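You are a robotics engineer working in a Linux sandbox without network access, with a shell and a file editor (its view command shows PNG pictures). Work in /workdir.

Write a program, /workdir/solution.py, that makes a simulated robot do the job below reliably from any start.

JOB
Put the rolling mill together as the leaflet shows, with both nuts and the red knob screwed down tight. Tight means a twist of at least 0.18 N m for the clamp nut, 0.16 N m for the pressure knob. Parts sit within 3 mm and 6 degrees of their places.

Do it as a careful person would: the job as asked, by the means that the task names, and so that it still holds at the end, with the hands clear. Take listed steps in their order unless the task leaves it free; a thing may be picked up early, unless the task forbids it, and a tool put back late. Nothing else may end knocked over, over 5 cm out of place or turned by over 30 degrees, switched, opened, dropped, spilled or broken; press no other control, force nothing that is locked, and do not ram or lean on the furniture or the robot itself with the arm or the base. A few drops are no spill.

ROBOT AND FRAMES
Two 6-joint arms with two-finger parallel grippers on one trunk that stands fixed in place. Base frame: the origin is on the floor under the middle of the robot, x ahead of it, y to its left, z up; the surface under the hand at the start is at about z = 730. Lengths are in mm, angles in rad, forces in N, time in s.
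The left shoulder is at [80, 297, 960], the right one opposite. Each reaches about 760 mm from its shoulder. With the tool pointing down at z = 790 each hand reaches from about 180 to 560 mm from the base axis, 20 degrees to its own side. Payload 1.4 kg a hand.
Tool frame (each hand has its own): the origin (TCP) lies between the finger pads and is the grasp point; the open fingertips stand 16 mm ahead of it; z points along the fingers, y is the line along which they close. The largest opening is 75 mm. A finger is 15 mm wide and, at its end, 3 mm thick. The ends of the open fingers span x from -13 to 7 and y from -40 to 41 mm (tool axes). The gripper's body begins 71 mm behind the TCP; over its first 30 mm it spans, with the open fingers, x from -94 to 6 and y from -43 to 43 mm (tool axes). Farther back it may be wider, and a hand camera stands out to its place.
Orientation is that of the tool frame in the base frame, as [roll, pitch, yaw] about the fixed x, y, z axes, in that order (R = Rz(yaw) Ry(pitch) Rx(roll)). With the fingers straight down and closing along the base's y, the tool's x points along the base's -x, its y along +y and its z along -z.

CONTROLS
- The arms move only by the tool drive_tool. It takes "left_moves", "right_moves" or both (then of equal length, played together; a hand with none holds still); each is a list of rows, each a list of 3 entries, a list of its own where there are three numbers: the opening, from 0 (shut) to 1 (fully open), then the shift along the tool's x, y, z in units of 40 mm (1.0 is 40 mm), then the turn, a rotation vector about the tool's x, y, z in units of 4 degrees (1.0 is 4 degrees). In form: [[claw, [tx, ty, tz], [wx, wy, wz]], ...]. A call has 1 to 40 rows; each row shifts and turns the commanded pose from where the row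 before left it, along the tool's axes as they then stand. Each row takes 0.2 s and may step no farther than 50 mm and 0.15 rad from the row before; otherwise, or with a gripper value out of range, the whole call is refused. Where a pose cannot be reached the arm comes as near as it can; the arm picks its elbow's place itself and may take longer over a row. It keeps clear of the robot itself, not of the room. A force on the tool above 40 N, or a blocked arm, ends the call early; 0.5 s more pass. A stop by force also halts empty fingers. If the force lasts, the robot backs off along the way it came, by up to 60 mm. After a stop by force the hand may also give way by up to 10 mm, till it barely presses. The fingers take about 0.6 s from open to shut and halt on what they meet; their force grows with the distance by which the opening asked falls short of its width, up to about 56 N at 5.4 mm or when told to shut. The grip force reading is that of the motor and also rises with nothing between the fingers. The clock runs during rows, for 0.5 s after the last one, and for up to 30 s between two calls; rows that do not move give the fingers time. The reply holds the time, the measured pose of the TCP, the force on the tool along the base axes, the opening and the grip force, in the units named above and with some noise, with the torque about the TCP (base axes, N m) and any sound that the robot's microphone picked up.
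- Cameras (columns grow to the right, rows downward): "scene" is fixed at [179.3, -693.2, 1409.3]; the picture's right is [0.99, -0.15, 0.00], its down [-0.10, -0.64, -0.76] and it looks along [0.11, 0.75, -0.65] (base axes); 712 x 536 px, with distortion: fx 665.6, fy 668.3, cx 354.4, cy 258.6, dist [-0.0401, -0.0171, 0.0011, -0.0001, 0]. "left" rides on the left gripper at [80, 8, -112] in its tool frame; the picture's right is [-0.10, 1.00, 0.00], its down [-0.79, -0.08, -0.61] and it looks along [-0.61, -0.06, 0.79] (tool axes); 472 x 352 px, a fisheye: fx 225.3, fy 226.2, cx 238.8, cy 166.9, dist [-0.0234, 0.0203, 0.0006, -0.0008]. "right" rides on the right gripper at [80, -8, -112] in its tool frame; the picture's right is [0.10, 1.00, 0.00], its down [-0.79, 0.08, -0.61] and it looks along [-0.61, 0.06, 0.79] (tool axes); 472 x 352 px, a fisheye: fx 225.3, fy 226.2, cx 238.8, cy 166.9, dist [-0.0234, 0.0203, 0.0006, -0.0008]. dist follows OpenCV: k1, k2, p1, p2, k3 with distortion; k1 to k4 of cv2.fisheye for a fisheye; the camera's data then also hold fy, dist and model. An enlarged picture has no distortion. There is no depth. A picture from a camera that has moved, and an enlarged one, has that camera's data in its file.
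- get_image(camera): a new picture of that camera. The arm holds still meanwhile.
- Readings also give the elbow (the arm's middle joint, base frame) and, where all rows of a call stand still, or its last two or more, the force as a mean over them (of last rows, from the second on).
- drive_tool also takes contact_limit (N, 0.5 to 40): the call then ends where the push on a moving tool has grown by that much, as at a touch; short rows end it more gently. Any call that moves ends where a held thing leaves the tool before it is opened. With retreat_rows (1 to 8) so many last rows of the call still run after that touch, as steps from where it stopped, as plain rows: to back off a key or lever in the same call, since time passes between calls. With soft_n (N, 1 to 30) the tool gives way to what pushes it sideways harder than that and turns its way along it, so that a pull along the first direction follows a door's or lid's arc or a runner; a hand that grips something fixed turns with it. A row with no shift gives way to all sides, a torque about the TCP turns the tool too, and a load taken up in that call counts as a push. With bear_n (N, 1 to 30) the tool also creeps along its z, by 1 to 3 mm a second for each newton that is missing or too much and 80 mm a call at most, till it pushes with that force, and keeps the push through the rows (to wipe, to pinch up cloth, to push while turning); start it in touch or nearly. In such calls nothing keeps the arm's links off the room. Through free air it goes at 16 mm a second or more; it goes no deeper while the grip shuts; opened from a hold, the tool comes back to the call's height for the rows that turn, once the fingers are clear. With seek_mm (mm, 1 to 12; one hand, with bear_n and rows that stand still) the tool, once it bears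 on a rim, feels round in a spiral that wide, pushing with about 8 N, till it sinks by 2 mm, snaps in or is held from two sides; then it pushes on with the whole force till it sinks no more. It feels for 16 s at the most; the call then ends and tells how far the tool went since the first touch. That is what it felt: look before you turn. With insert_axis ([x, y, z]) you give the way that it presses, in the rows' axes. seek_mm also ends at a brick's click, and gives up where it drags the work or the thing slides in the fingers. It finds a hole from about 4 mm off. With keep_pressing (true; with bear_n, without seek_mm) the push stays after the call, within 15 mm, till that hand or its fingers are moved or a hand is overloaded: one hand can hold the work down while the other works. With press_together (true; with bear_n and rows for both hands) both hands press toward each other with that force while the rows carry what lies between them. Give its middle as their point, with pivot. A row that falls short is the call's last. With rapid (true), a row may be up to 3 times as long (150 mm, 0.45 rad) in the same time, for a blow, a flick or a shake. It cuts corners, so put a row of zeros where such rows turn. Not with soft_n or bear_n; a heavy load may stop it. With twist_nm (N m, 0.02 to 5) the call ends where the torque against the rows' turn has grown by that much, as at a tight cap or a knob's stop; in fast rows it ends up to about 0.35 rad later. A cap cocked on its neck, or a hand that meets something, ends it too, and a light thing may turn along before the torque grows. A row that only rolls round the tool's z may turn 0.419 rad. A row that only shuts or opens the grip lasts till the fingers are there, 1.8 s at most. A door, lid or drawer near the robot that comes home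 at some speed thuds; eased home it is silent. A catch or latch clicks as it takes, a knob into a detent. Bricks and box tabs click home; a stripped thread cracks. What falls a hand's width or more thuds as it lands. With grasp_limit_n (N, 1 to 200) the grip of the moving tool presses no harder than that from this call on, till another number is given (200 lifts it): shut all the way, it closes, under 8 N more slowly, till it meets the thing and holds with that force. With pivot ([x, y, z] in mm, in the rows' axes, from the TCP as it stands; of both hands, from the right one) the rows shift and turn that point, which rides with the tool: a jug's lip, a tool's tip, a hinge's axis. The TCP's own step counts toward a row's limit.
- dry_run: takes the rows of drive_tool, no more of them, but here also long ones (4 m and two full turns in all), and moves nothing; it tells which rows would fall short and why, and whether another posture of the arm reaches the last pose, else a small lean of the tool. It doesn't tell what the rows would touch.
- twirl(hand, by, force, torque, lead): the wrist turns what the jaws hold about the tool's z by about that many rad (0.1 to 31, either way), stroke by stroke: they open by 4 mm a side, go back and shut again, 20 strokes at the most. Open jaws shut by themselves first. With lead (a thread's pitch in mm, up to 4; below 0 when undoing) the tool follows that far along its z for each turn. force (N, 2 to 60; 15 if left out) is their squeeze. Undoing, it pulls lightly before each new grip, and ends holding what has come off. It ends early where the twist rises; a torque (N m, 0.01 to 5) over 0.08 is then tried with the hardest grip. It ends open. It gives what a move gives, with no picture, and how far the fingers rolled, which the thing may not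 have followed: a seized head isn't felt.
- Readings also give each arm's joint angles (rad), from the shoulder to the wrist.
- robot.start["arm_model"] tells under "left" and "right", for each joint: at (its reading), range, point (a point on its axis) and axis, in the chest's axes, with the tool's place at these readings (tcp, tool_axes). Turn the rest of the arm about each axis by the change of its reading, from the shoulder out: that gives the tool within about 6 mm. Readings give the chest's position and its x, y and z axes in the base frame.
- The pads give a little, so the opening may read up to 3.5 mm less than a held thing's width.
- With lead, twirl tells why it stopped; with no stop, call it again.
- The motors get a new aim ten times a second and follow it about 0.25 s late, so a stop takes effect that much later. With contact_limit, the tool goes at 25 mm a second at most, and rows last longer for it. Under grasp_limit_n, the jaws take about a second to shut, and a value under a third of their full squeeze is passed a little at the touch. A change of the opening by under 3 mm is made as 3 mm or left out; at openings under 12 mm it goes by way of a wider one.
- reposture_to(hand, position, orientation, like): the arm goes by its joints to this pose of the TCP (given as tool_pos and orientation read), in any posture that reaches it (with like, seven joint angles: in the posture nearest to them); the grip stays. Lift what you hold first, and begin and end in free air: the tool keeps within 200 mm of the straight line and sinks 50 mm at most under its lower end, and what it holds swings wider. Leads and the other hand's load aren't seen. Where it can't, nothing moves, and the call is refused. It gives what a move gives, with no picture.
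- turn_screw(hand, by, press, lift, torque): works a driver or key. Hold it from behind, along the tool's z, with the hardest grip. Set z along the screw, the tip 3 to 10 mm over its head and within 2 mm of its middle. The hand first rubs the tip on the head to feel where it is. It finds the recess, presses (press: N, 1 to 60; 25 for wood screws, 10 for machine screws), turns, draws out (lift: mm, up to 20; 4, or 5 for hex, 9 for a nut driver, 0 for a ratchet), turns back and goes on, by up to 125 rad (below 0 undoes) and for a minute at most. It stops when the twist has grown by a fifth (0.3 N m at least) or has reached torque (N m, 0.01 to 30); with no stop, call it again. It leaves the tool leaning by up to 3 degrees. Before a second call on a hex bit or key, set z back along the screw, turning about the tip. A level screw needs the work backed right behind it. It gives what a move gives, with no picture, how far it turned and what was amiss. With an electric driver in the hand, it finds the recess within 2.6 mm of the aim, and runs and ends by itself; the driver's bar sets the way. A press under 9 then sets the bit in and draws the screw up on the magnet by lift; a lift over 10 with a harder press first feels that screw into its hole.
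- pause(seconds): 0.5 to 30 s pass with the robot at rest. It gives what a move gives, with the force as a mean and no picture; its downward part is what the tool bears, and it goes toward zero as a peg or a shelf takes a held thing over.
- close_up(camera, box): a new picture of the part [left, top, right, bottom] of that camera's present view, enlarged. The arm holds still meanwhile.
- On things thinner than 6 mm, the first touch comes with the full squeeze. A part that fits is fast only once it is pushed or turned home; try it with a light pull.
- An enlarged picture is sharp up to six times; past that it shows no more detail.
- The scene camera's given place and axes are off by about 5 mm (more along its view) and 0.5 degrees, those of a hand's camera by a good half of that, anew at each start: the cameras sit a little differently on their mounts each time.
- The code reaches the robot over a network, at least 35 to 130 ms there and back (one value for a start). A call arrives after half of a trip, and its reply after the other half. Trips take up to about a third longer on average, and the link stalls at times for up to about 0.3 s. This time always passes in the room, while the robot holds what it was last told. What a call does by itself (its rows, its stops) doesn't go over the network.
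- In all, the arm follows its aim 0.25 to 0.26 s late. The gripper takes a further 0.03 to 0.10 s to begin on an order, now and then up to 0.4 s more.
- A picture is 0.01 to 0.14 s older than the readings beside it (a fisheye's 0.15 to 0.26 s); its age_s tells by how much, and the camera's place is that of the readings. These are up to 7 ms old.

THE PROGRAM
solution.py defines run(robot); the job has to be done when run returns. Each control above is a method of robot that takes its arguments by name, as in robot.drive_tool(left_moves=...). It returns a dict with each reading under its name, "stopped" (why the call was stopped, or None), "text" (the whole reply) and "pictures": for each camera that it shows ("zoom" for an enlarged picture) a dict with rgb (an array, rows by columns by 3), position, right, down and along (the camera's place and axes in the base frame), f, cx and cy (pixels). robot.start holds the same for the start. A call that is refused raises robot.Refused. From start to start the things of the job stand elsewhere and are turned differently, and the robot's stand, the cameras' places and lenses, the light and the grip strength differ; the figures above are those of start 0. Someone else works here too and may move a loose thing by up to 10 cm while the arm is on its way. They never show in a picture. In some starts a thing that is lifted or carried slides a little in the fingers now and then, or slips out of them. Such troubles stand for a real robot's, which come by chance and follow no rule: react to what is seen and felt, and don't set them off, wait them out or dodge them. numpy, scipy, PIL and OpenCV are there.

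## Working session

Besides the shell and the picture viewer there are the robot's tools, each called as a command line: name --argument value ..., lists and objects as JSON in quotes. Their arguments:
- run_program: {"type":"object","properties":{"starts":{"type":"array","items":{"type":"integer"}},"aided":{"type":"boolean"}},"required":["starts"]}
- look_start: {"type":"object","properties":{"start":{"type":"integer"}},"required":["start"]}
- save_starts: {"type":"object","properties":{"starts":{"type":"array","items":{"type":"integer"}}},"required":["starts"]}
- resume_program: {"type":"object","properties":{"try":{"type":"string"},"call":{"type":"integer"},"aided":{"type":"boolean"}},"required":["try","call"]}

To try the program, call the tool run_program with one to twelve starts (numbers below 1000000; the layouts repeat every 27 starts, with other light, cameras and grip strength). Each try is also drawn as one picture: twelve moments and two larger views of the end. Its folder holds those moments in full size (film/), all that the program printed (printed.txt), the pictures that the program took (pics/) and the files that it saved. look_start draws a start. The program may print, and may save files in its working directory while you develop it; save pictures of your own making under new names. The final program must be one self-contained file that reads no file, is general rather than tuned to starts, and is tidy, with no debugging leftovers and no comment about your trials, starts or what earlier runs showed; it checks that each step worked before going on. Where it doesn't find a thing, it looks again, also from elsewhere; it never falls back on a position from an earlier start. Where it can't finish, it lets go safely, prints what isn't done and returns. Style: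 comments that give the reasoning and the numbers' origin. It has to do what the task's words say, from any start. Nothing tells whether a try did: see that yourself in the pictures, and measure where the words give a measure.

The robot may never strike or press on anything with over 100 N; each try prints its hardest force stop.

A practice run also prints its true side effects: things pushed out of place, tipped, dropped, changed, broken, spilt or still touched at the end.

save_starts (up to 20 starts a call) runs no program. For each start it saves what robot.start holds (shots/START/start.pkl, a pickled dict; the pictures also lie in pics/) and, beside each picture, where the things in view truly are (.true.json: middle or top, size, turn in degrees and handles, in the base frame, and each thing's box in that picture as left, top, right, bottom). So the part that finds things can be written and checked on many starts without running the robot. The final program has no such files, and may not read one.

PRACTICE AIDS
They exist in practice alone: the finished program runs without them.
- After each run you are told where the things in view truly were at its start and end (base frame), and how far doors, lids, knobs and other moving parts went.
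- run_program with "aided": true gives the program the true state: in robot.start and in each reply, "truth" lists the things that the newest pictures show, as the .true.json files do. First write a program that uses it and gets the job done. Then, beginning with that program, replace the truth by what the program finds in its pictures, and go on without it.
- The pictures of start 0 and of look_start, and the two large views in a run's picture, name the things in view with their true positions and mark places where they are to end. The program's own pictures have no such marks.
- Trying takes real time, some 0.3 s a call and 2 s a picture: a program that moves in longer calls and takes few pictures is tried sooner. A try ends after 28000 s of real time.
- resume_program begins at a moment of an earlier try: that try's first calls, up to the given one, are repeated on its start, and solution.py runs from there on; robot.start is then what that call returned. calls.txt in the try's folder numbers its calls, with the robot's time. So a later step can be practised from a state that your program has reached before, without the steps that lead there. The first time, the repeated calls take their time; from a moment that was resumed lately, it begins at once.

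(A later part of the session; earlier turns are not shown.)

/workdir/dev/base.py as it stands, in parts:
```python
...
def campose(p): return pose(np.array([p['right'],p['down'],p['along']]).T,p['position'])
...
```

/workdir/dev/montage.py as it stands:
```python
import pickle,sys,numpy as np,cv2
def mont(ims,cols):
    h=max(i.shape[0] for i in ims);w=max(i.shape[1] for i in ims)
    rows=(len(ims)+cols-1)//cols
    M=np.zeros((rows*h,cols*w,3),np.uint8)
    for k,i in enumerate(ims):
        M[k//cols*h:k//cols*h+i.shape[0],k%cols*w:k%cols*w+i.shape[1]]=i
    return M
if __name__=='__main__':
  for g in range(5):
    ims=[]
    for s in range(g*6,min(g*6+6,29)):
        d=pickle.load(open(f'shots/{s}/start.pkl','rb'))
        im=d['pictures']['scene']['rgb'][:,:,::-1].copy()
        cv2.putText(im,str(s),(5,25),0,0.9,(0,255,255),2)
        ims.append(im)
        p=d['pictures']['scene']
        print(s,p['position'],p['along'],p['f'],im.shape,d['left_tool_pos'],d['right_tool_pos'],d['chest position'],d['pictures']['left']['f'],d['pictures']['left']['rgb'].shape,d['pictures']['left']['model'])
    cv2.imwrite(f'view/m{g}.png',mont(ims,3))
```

View /workdir/view/b.png

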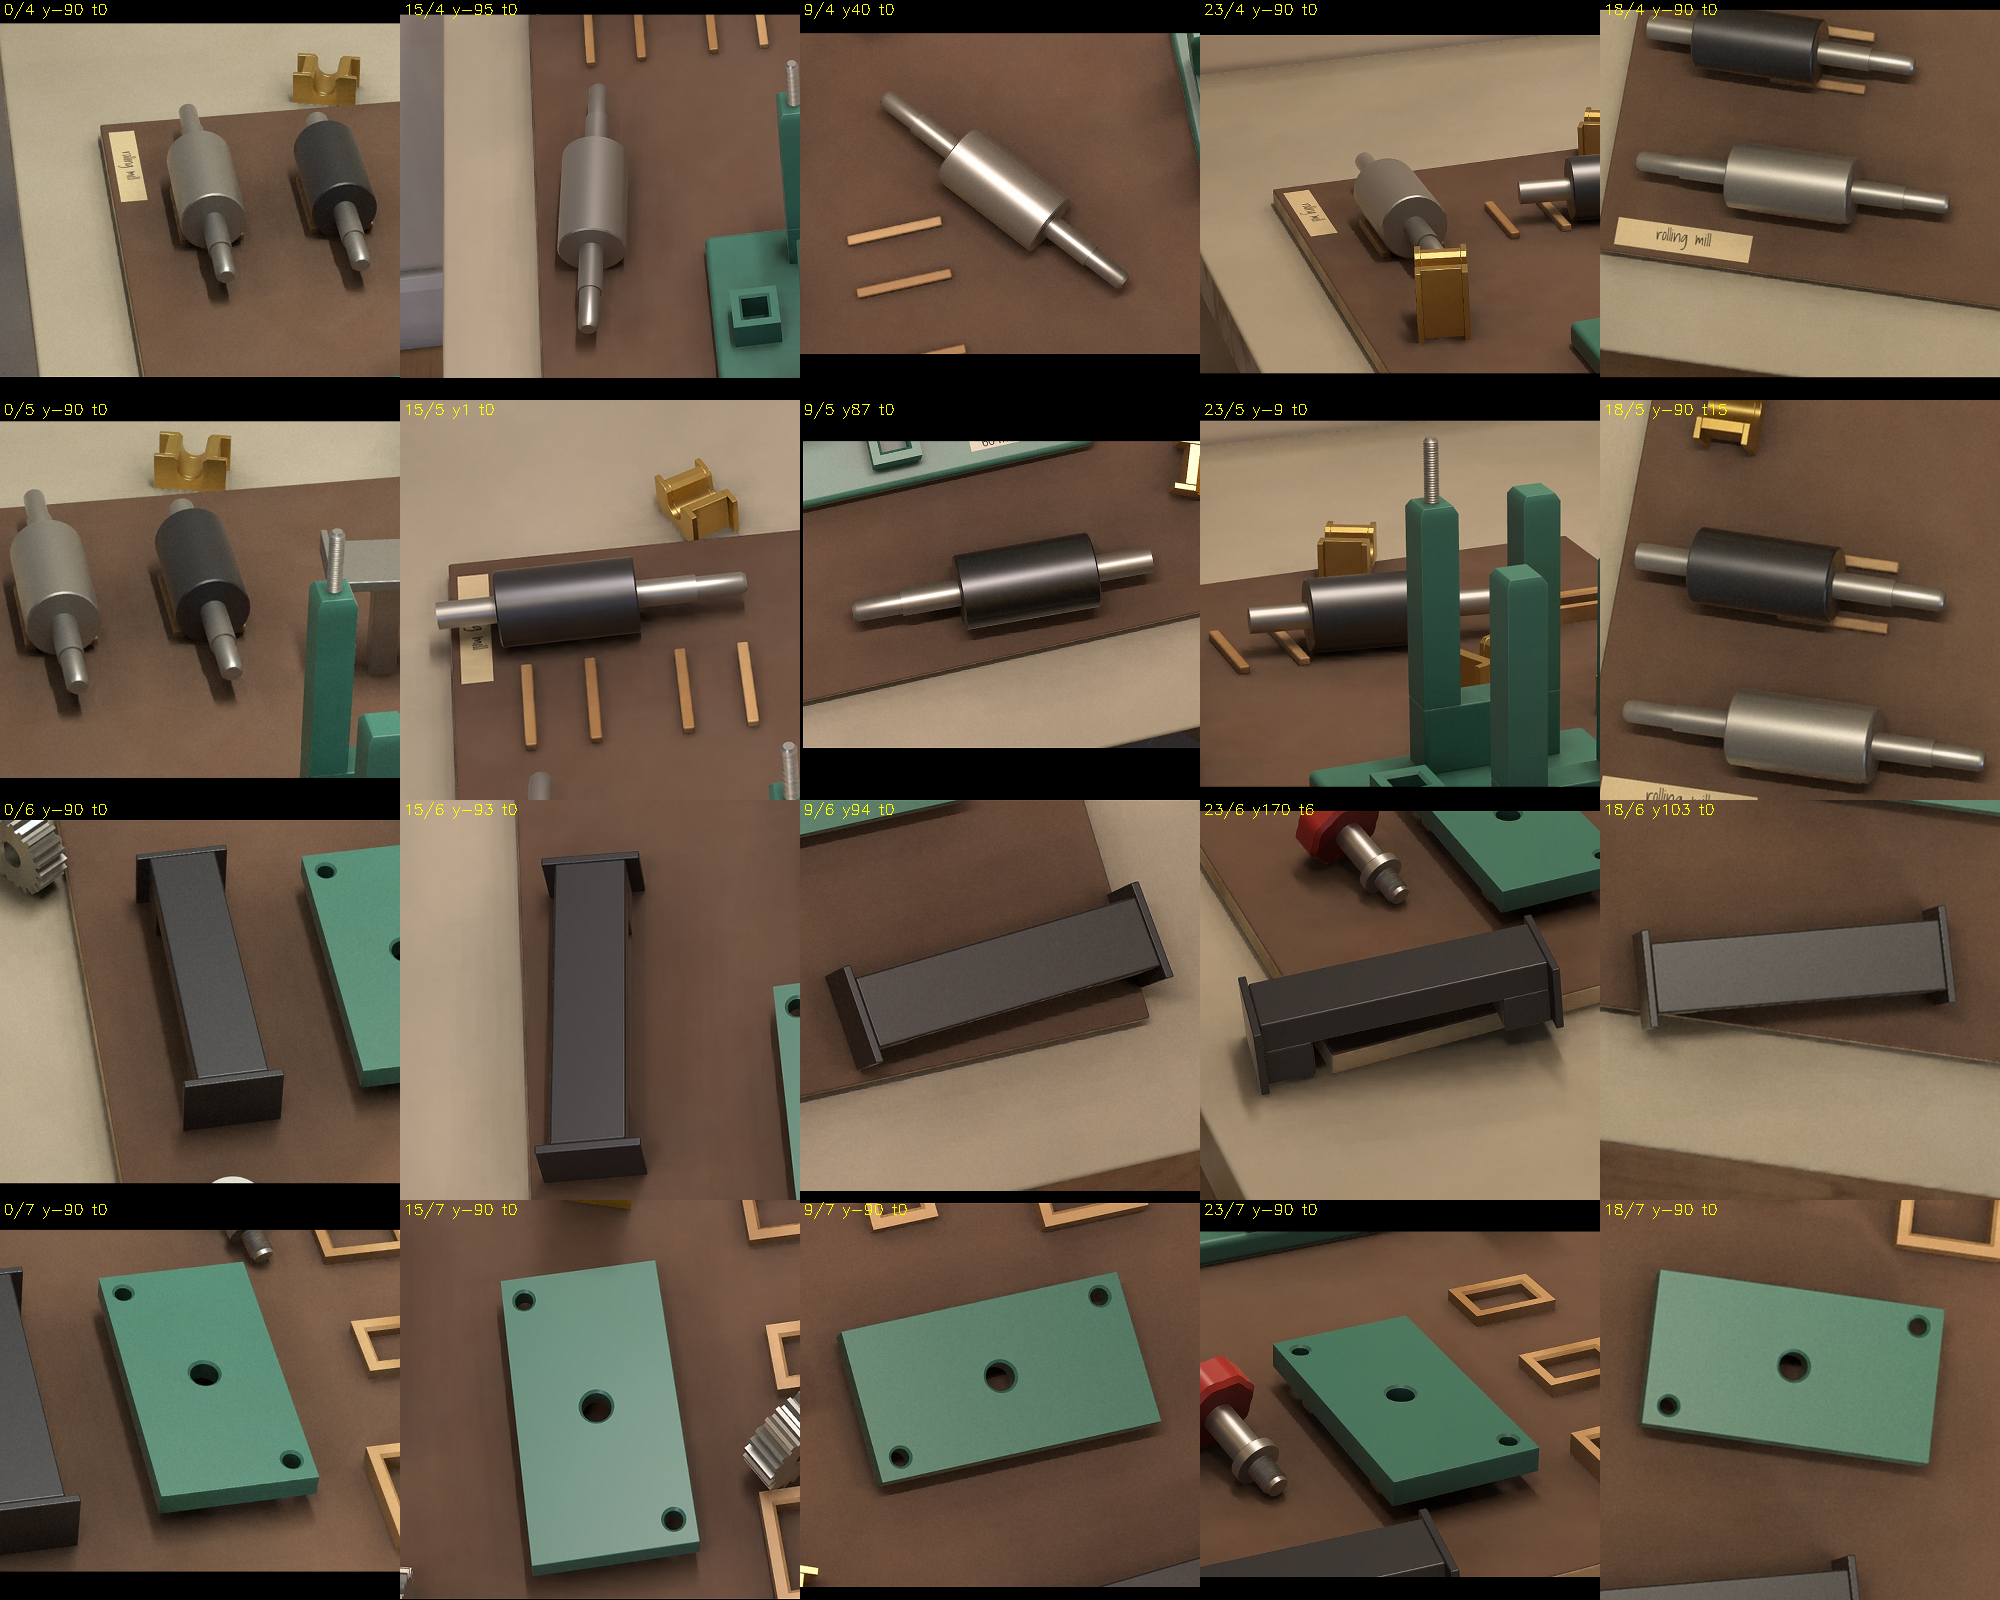

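View /workdir/view/c.png

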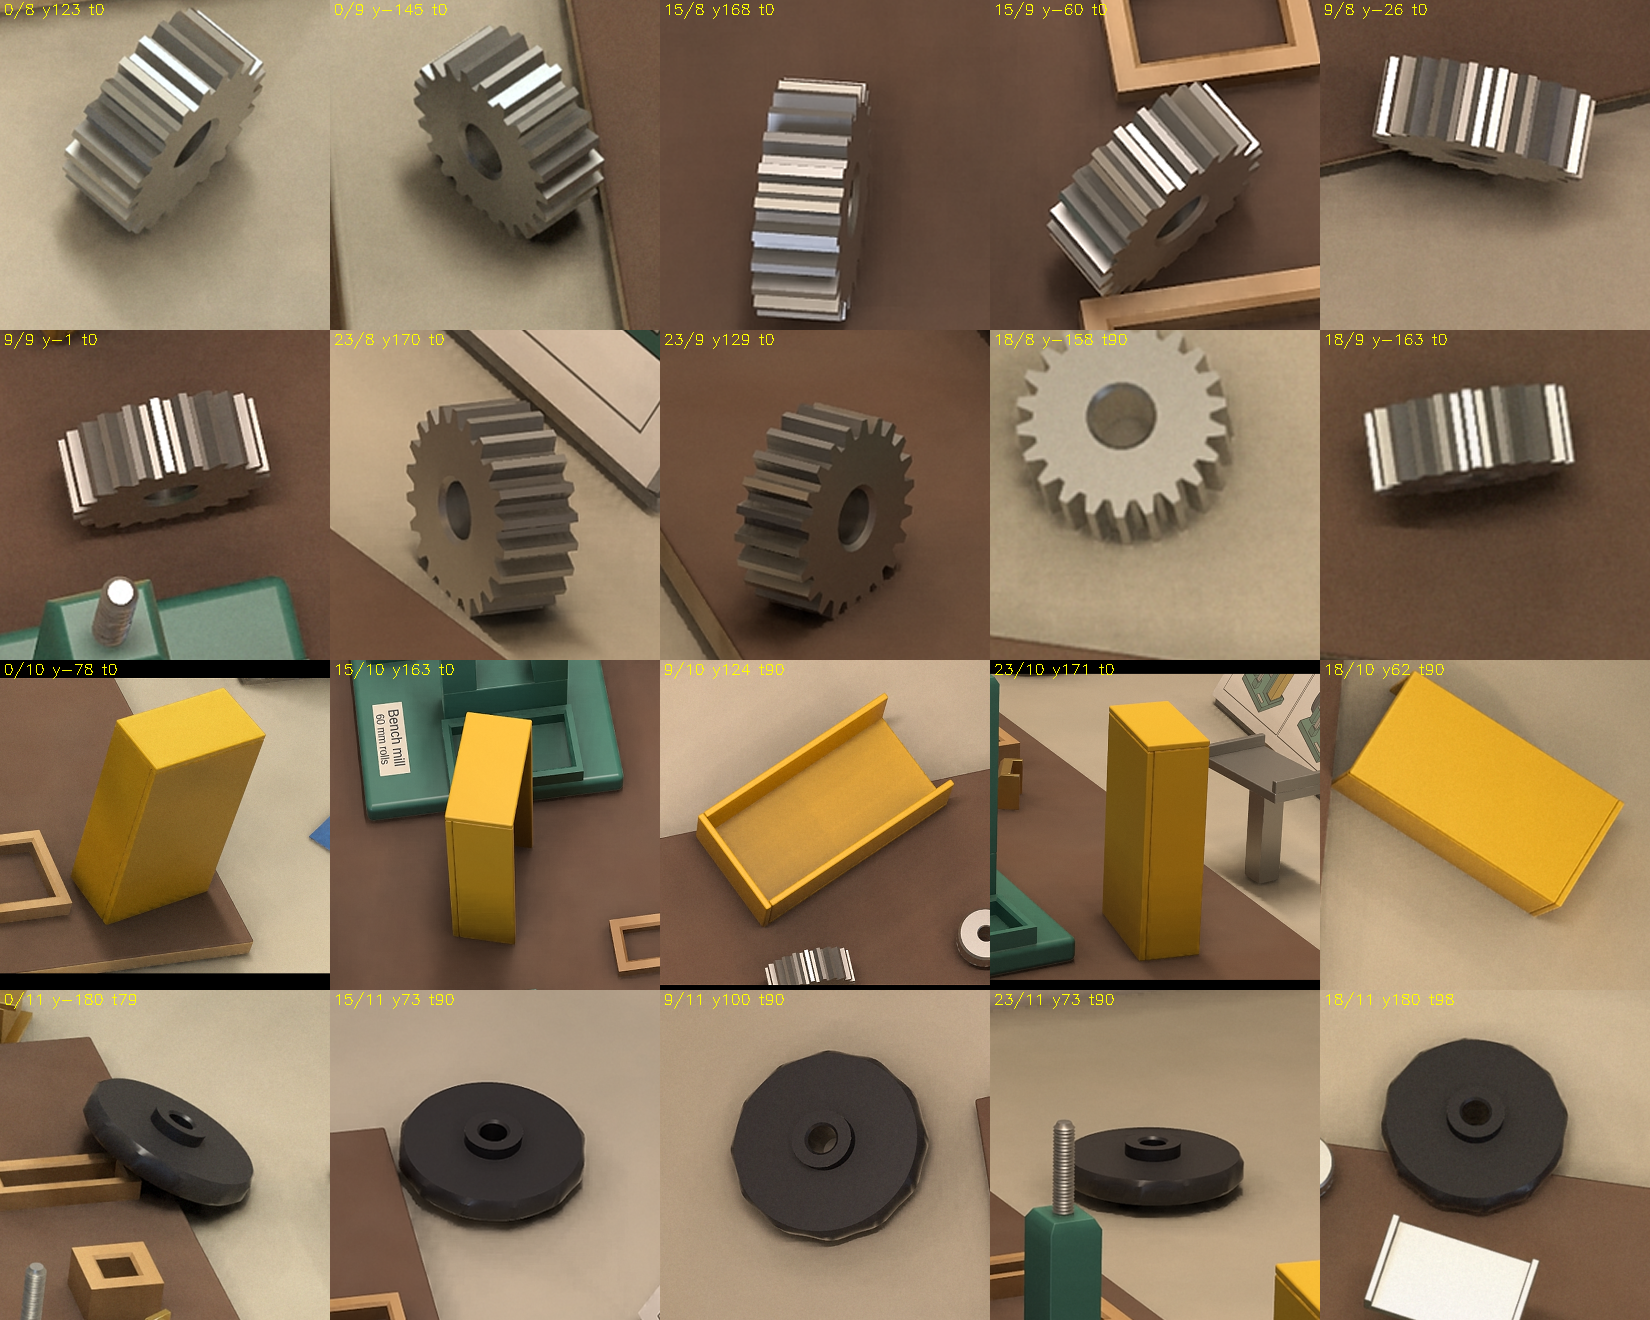

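View /workdir/view/a.png

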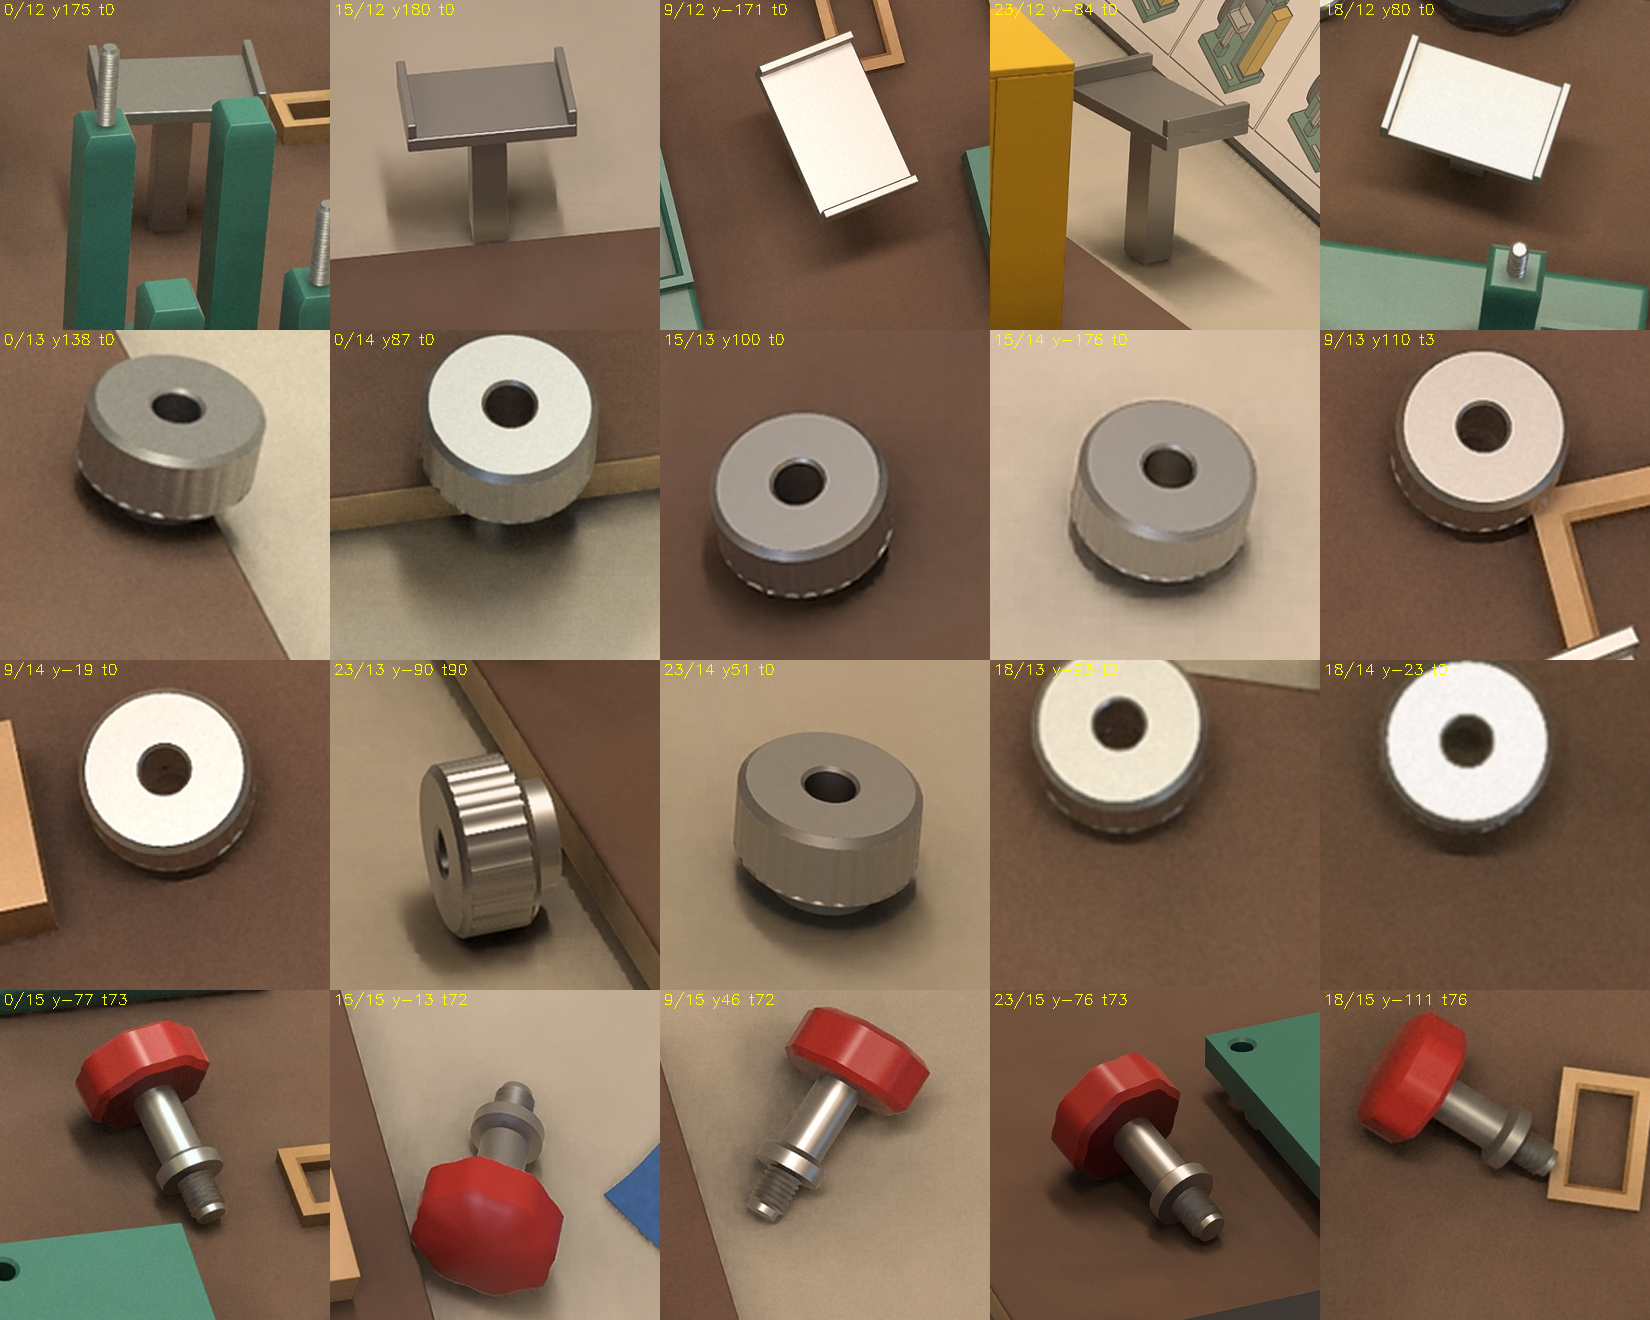

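```bash
cd /workdir; python3 - <<'E'
import sys,pickle,cv2
sys.path.insert(0,'dev')
from montage import mont
ims=[]
for s,i in ((15,16),(23,16),(9,16),(15,17),(15,19),(23,18)):
    l=pickle.load(open(f'runs/006_start{s}/log.pkl','rb'))[i];ims.append(l['zoom']['rgb'][:,:,::-1])
cv2.imwrite('view/a.png',mont(ims,3))
E
ls -l --time-style=full-iso runs/006*/log.pkl runs/006*/solution.py runs/006*/film.png | cut -c30-; cat runs/006_start18/calls.txt | head -4; cat > solution.py <<'E'
def run(robot):
    for box in ([225,0,300,56],[285,0,360,56],[345,0,420,56],[405,0,480,56],[260,10,379,99]):
        robot.close_up(camera='scene',box=[box[0]+30,box[1]+20,box[2]+50,box[3]+45])
    for box in ([405,25,523,114],[450,50,568,139],[470,80,588,169]): robot.close_up(camera='scene',box=box)
E
```

```text
5928 1970-01-01 00:00:00.000000000 +0000 runs/006_start0/film.png
2978 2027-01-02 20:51:50.656049963 +0000 runs/006_start0/log.pkl
1254 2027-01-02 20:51:33.558889423 +0000 runs/006_start0/solution.py
2090 1970-01-01 00:00:00.000000000 +0000 runs/006_start15/film.png
2978 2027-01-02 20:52:00.495978473 +0000 runs/006_start15/log.pkl
1254 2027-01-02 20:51:44.511046890 +0000 runs/006_start15/solution.py
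5766 1970-01-01 00:00:00.000000000 +0000 runs/006_start18/film.png
2978 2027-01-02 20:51:47.603978002 +0000 runs/006_start18/log.pkl
1254 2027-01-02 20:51:32.817142207 +0000 runs/006_start18/solution.py
7576 1970-01-01 00:00:00.000000000 +0000 runs/006_start23/film.png
2978 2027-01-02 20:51:48.951978051 +0000 runs/006_start23/log.pkl
1254 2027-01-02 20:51:33.106958799 +0000 runs/006_start23/solution.py
0501 1970-01-01 00:00:00.000000000 +0000 runs/006_start9/film.png
2978 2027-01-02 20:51:50.027978090 +0000 runs/006_start9/log.pkl
1254 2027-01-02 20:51:33.878964823 +0000 runs/006_start9/solution.py
1 4.4 s drive_tool
2 6.8 s drive_tool
3 6.8 s get_image
4 6.9 s close_up
```

View /workdir/view/a.png

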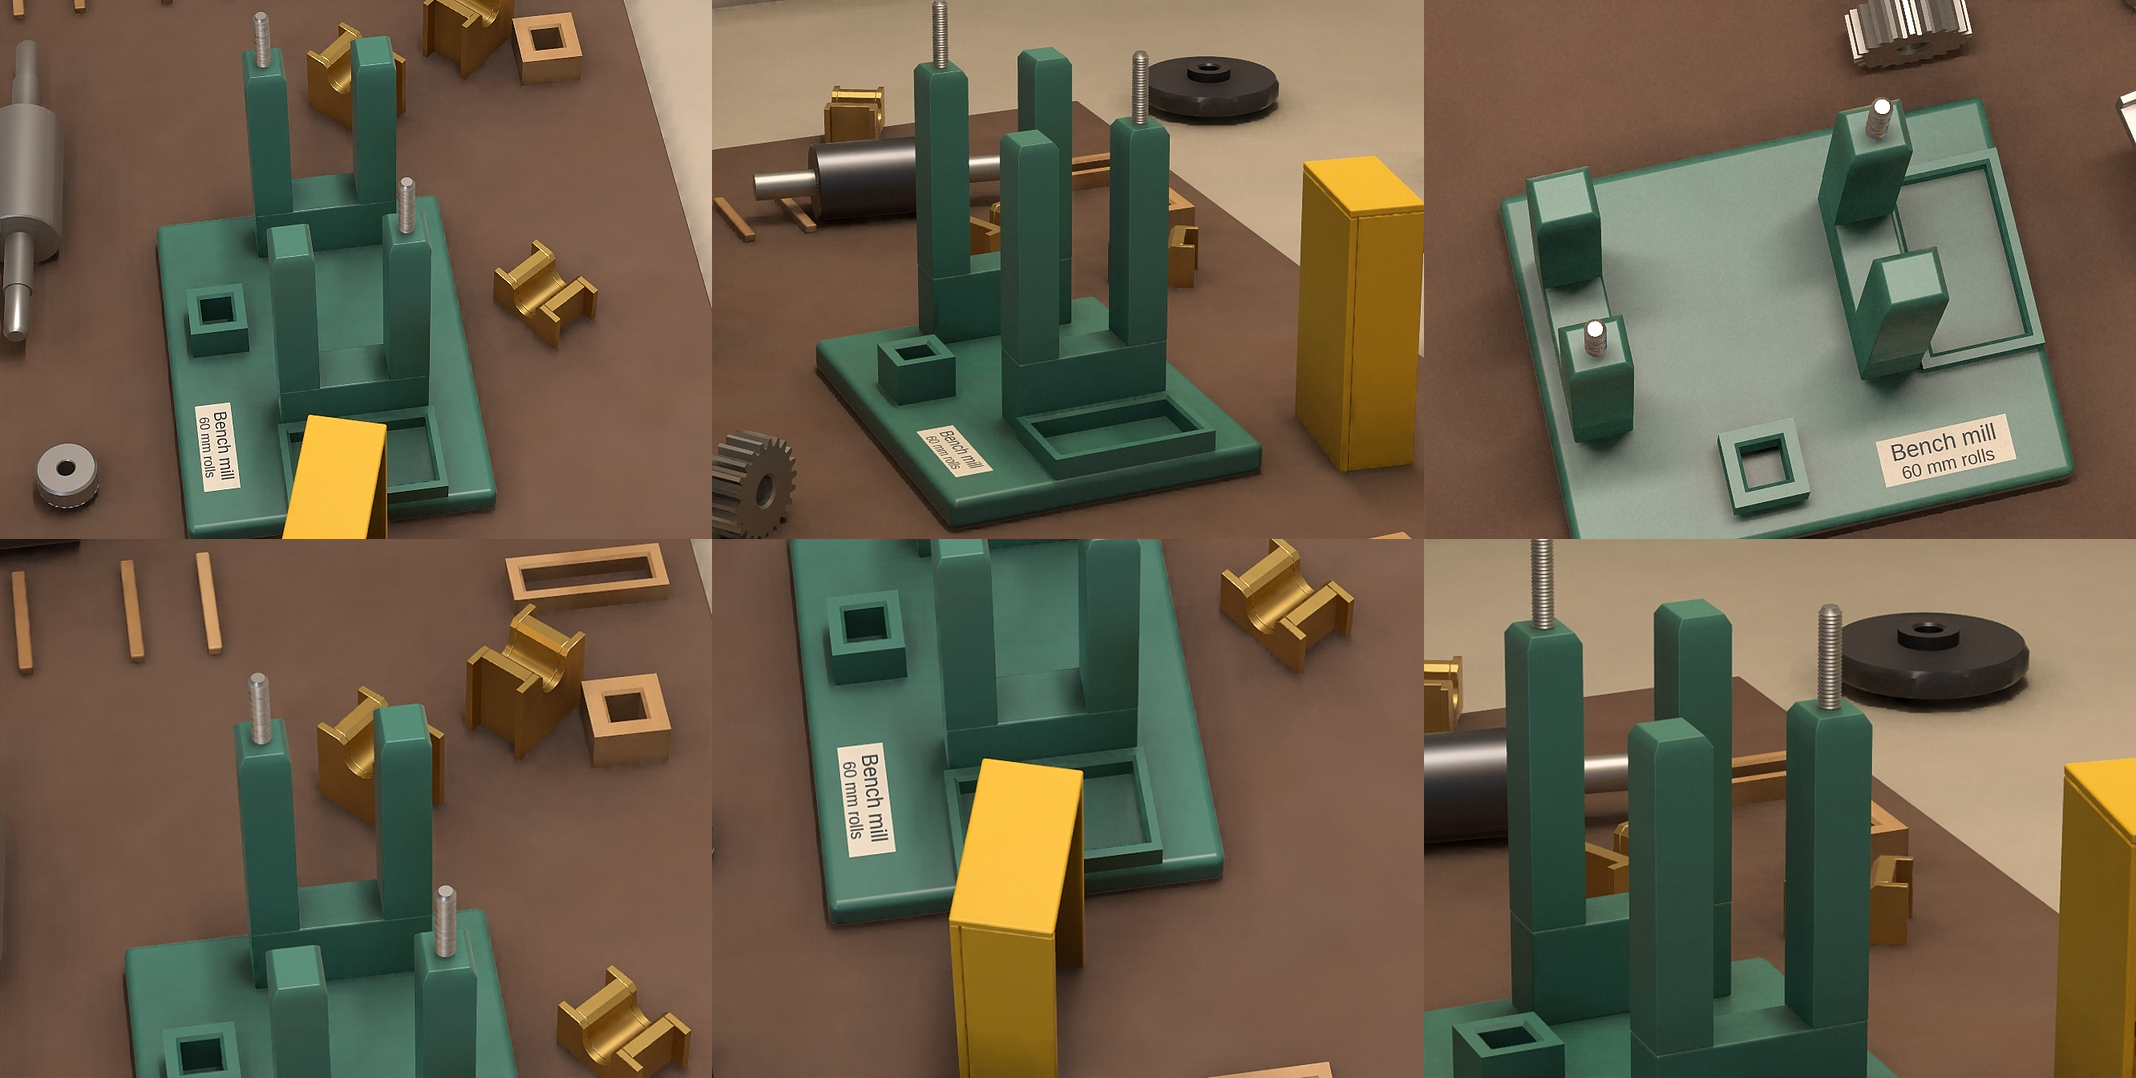

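```bash
cd /workdir; cat > solution.py <<'E'
def run(robot):
    for box in ([470,120,589,209],[530,190,649,279]): robot.close_up(camera='scene',box=box)
E
```

```text
(no output)
```

run_program --starts '[15]'

```text
start 15: the program ran to its end; ended at 0 s after 2 calls; force stops 0; side effects: none; picture: runs/007_start15/film.png
truly, at the start (base frame, mm): short bearing block middle [463.0, 532.0, 739.0], turned 24.0 degrees; short bearing block middle [587.0, 186.0, 748.0], turned 34.0 degrees; tall bearing block middle [525.0, 306.0, 756.0], turned 43.0 degrees; tall bearing block middle [580.0, 337.0, 756.0], turned 133.0 degrees; plain roller middle [377.0, 270.0, 756.0], turned -95.0 degrees; dimpled roller middle [411.0, 455.0, 756.0], turned 1.0 degrees; pressure yoke middle [372.0, -8.0, 752.0], turned -93.0 degrees; bridge plate middle [466.0, -63.0, 752.0], turned -90.0 degrees; steel gear middle [386.0, -128.0, 756.0], turned 168.0 degrees; steel gear middle [534.0, -84.0, 756.0], turned -60.0 degrees; gear guard middle [484.0, 50.0, 789.0], turned 163.0 degrees; hand wheel middle [694.0, 486.0, 740.0], turned 73.0 degrees; feed rest middle [551.0, 523.0, 761.0], turned 180.0 degrees; clamp nut middle [387.0, 126.0, 746.0], turned 100.0 degrees; clamp nut middle [697.0, 169.0, 737.0], turned -176.0 degrees; pressure knob middle [682.0, -102.0, 743.0], turned -13.0 degrees
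truly, at the end (base frame, mm): short bearing block middle [463.0, 532.0, 739.0], turned 24.0 degrees; short bearing block middle [587.0, 186.0, 748.0], turned 34.0 degrees; tall bearing block middle [525.0, 306.0, 756.0], turned 43.0 degrees; tall bearing block middle [580.0, 337.0, 756.0], turned 133.0 degrees; plain roller middle [377.0, 270.0, 756.0], turned -95.0 degrees; dimpled roller middle [411.0, 455.0, 756.0], turned 1.0 degrees; pressure yoke middle [372.0, -8.0, 752.0], turned -93.0 degrees; bridge plate middle [466.0, -63.0, 752.0], turned -90.0 degrees; steel gear middle [386.0, -128.0, 756.0], turned 168.0 degrees; steel gear middle [534.0, -84.0, 756.0], turned -60.0 degrees; gear guard middle [484.0, 50.0, 789.0], turned 163.0 degrees; hand wheel middle [694.0, 486.0, 740.0], turned 73.0 degrees; feed rest middle [551.0, 523.0, 761.0], turned 180.0 degrees; clamp nut middle [387.0, 126.0, 746.0], turned 100.0 degrees; clamp nut middle [697.0, 169.0, 737.0], turned -176.0 degrees; pressure knob middle [682.0, -102.0, 743.0], turned -13.0 degrees
```

```bash
cd /workdir; python3 - <<'E'
import sys,pickle,cv2,glob
sys.path.insert(0,'dev')
from montage import mont
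fs=sorted(glob.glob('runs/007_start15/pics/*zoom.png'))
ims=[cv2.resize(cv2.imread(f),None,fx=1.4,fy=1.4,interpolation=cv2.INTER_CUBIC) for f in fs]
cv2.imwrite('view/a.png',mont(ims,2))
E
```

```text
(no output)
```

View /workdir/view/a.png

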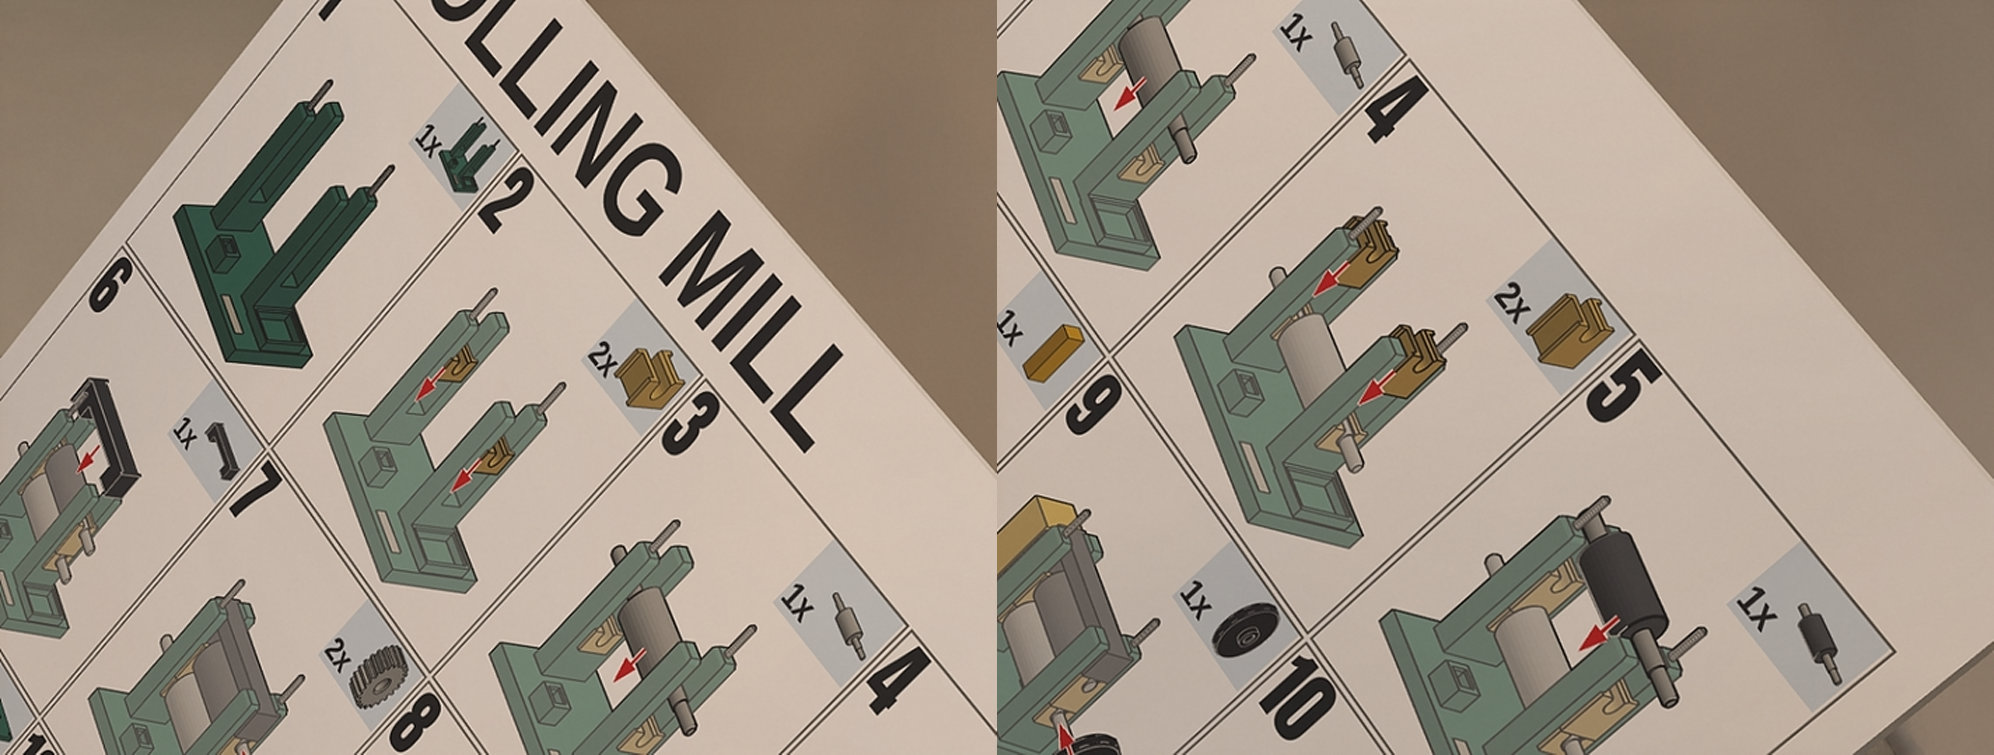

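```bash
cd /workdir
ls dev runs
```

```text
dev:
__pycache__
base.py
montage.py
show.py
showp.py

runs:
002_start1
004_start9
005_start0
006_start0
006_start15
006_start18
006_start23
006_start9
007_start15
```

```bash
cd /workdir; cat > dev/meas.py <<'E'
import sys;sys.path.insert(0,'/workdir/dev')
from base import *
np.set_printoptions(precision=1,suppress=True,linewidth=150)
def ray(z,u,v):
    C=campose(z);return C[:3,3],C[:3,:3]@[(u-z['cx'])/z['f'],(v-z['cy'])/z['f'],1]
def onz(z,u,v,h):
    o,d=ray(z,u,v);return o+d*(h-o[2])/d[2]
def height(z,u,v,xy):
    o,d=ray(z,u,v);t=np.dot(np.array(xy[:2])-o[:2],d[:2])/np.dot(d[:2],d[:2]);return (o+t*d)[2]
def L(s,i): return pickle.load(open(f'/workdir/runs/006_start{s}/log.pkl','rb'))[i]
E
python3 - <<'E'
import sys;sys.path.insert(0,'dev')
from meas import *
z=L(23,16)['zoom'];o=712
c=onz(z,953-o,529,739);print('base corner',c,height(z,953-o,503,c), onz(z,1261-o,473,739),onz(z,817-o,373,739))
hb=751
p=onz(z,1018-o,420,hb);print('post foot',p,'sill',height(z,1018-o,365,p),'cham',height(z,1016-o,152,p),'top',height(z,1018-o,142,p+[1,1,0]))
p=onz(z,934-o,340,hb);print('post foot',p,'sill',height(z,934-o,278,p),'cham',height(z,929-o,78,p),'stud',height(z,940-o,2,p+[8,8,0]))
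p=onz(z,893-o,405,hb);print('socket',p,height(z,893-o,371,p),onz(z,956-o,395,hb))
p=onz(z,1056-o,478,hb);print('rim',p,height(z,1056-o,459,p),onz(z,1215-o,451,hb))
z=L(9,16)['zoom'];o=1424
print('base',[onz(z,u-o,v,749) for u,v in((1499,203),(1981,98),(2074,474))])
print('stud',[onz(z,u-o,v,880) for u,v in((1595,329),(1882,106))])
print('post top',[onz(z,u-o,v,856) for u,v in((1540,184),(1582,175),(1590,213),(1547,222),(1884,262),(1926,253),(1935,290),(1892,299))])
print('socket',[onz(z,u-o,v,765) for u,v in((1718,434),(1794,419),(1810,493),(1734,510),(1735,447),(1783,437),(1793,482),(1745,493))])
print('rim',[onz(z,u-o,v,758) for u,v in((1997,149),(2046,342),(1922,368),(1987,162),(2033,334),(1930,357))])
print('label',[onz(z,u-o,v,751) for u,v in((1876,442),(2006,415),(2016,460),(1886,488))])
E
```

```text
base corner [380.6 -59.8 739. ] 748.9353299769031 [497.2 -62.  739. ] [377.9  81.5 739. ]
post foot [424.2 -11.2 751. ] sill 772.7722295709464 cham 853.9659484408783 top 857.195099905841
post foot [421.3  68.1 751. ] sill 776.8716736586231 cham 857.3677024445444 stud 883.6824495586773
socket [386.8  18.3 751. ] 764.6244618600554 [411.2  17.5 751. ]
rim [418.9 -59.7 751. ] 758.2895937790774 [478.9 -61.7 751. ]
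base [array([455.5, 141.8, 749. ]), array([456.7,  -8.9, 749. ]), array([338.2,  -9.1, 749. ])]
stud [array([386.4, 125.6, 880. ]), array([429.8,  37.5, 880. ])]
post top [array([433.7, 131.1, 856. ]), array([433.7, 119.3, 856. ]), array([422.8, 119.4, 856. ]), array([422.8, 131.4, 856. ]), array([392.6,  44. , 856. ]), array([392.6,  32.2, 856. ]), array([382.1,  32.2, 856. ]), array([382.1,  44.2, 856. ])]
socket [array([369.9,  93.1, 765. ]), array([369.5,  70.2, 765. ]), array([347.1,  70.5, 765. ]), array([346.9,  93.4, 765. ]), array([365.,  89., 765.]), array([364.9,  74.6, 765. ]), array([351.3,  74.6, 765. ]), array([351.1,  89.1, 765. ])]
rim [array([438.1,  -8.6, 758. ]), array([377.4,  -9. , 758. ]), array([377.5,  29. , 758. ]), array([434.8,  -4.7, 758. ]), array([380.6,  -5.8, 758. ]), array([380.3,  25.9, 758. ])]
label [array([359.7,  46.7, 751. ]), array([359.5,   6.9, 751. ]), array([345.7,   7.1, 751. ]), array([345.6,  46.9, 751. ])]
```

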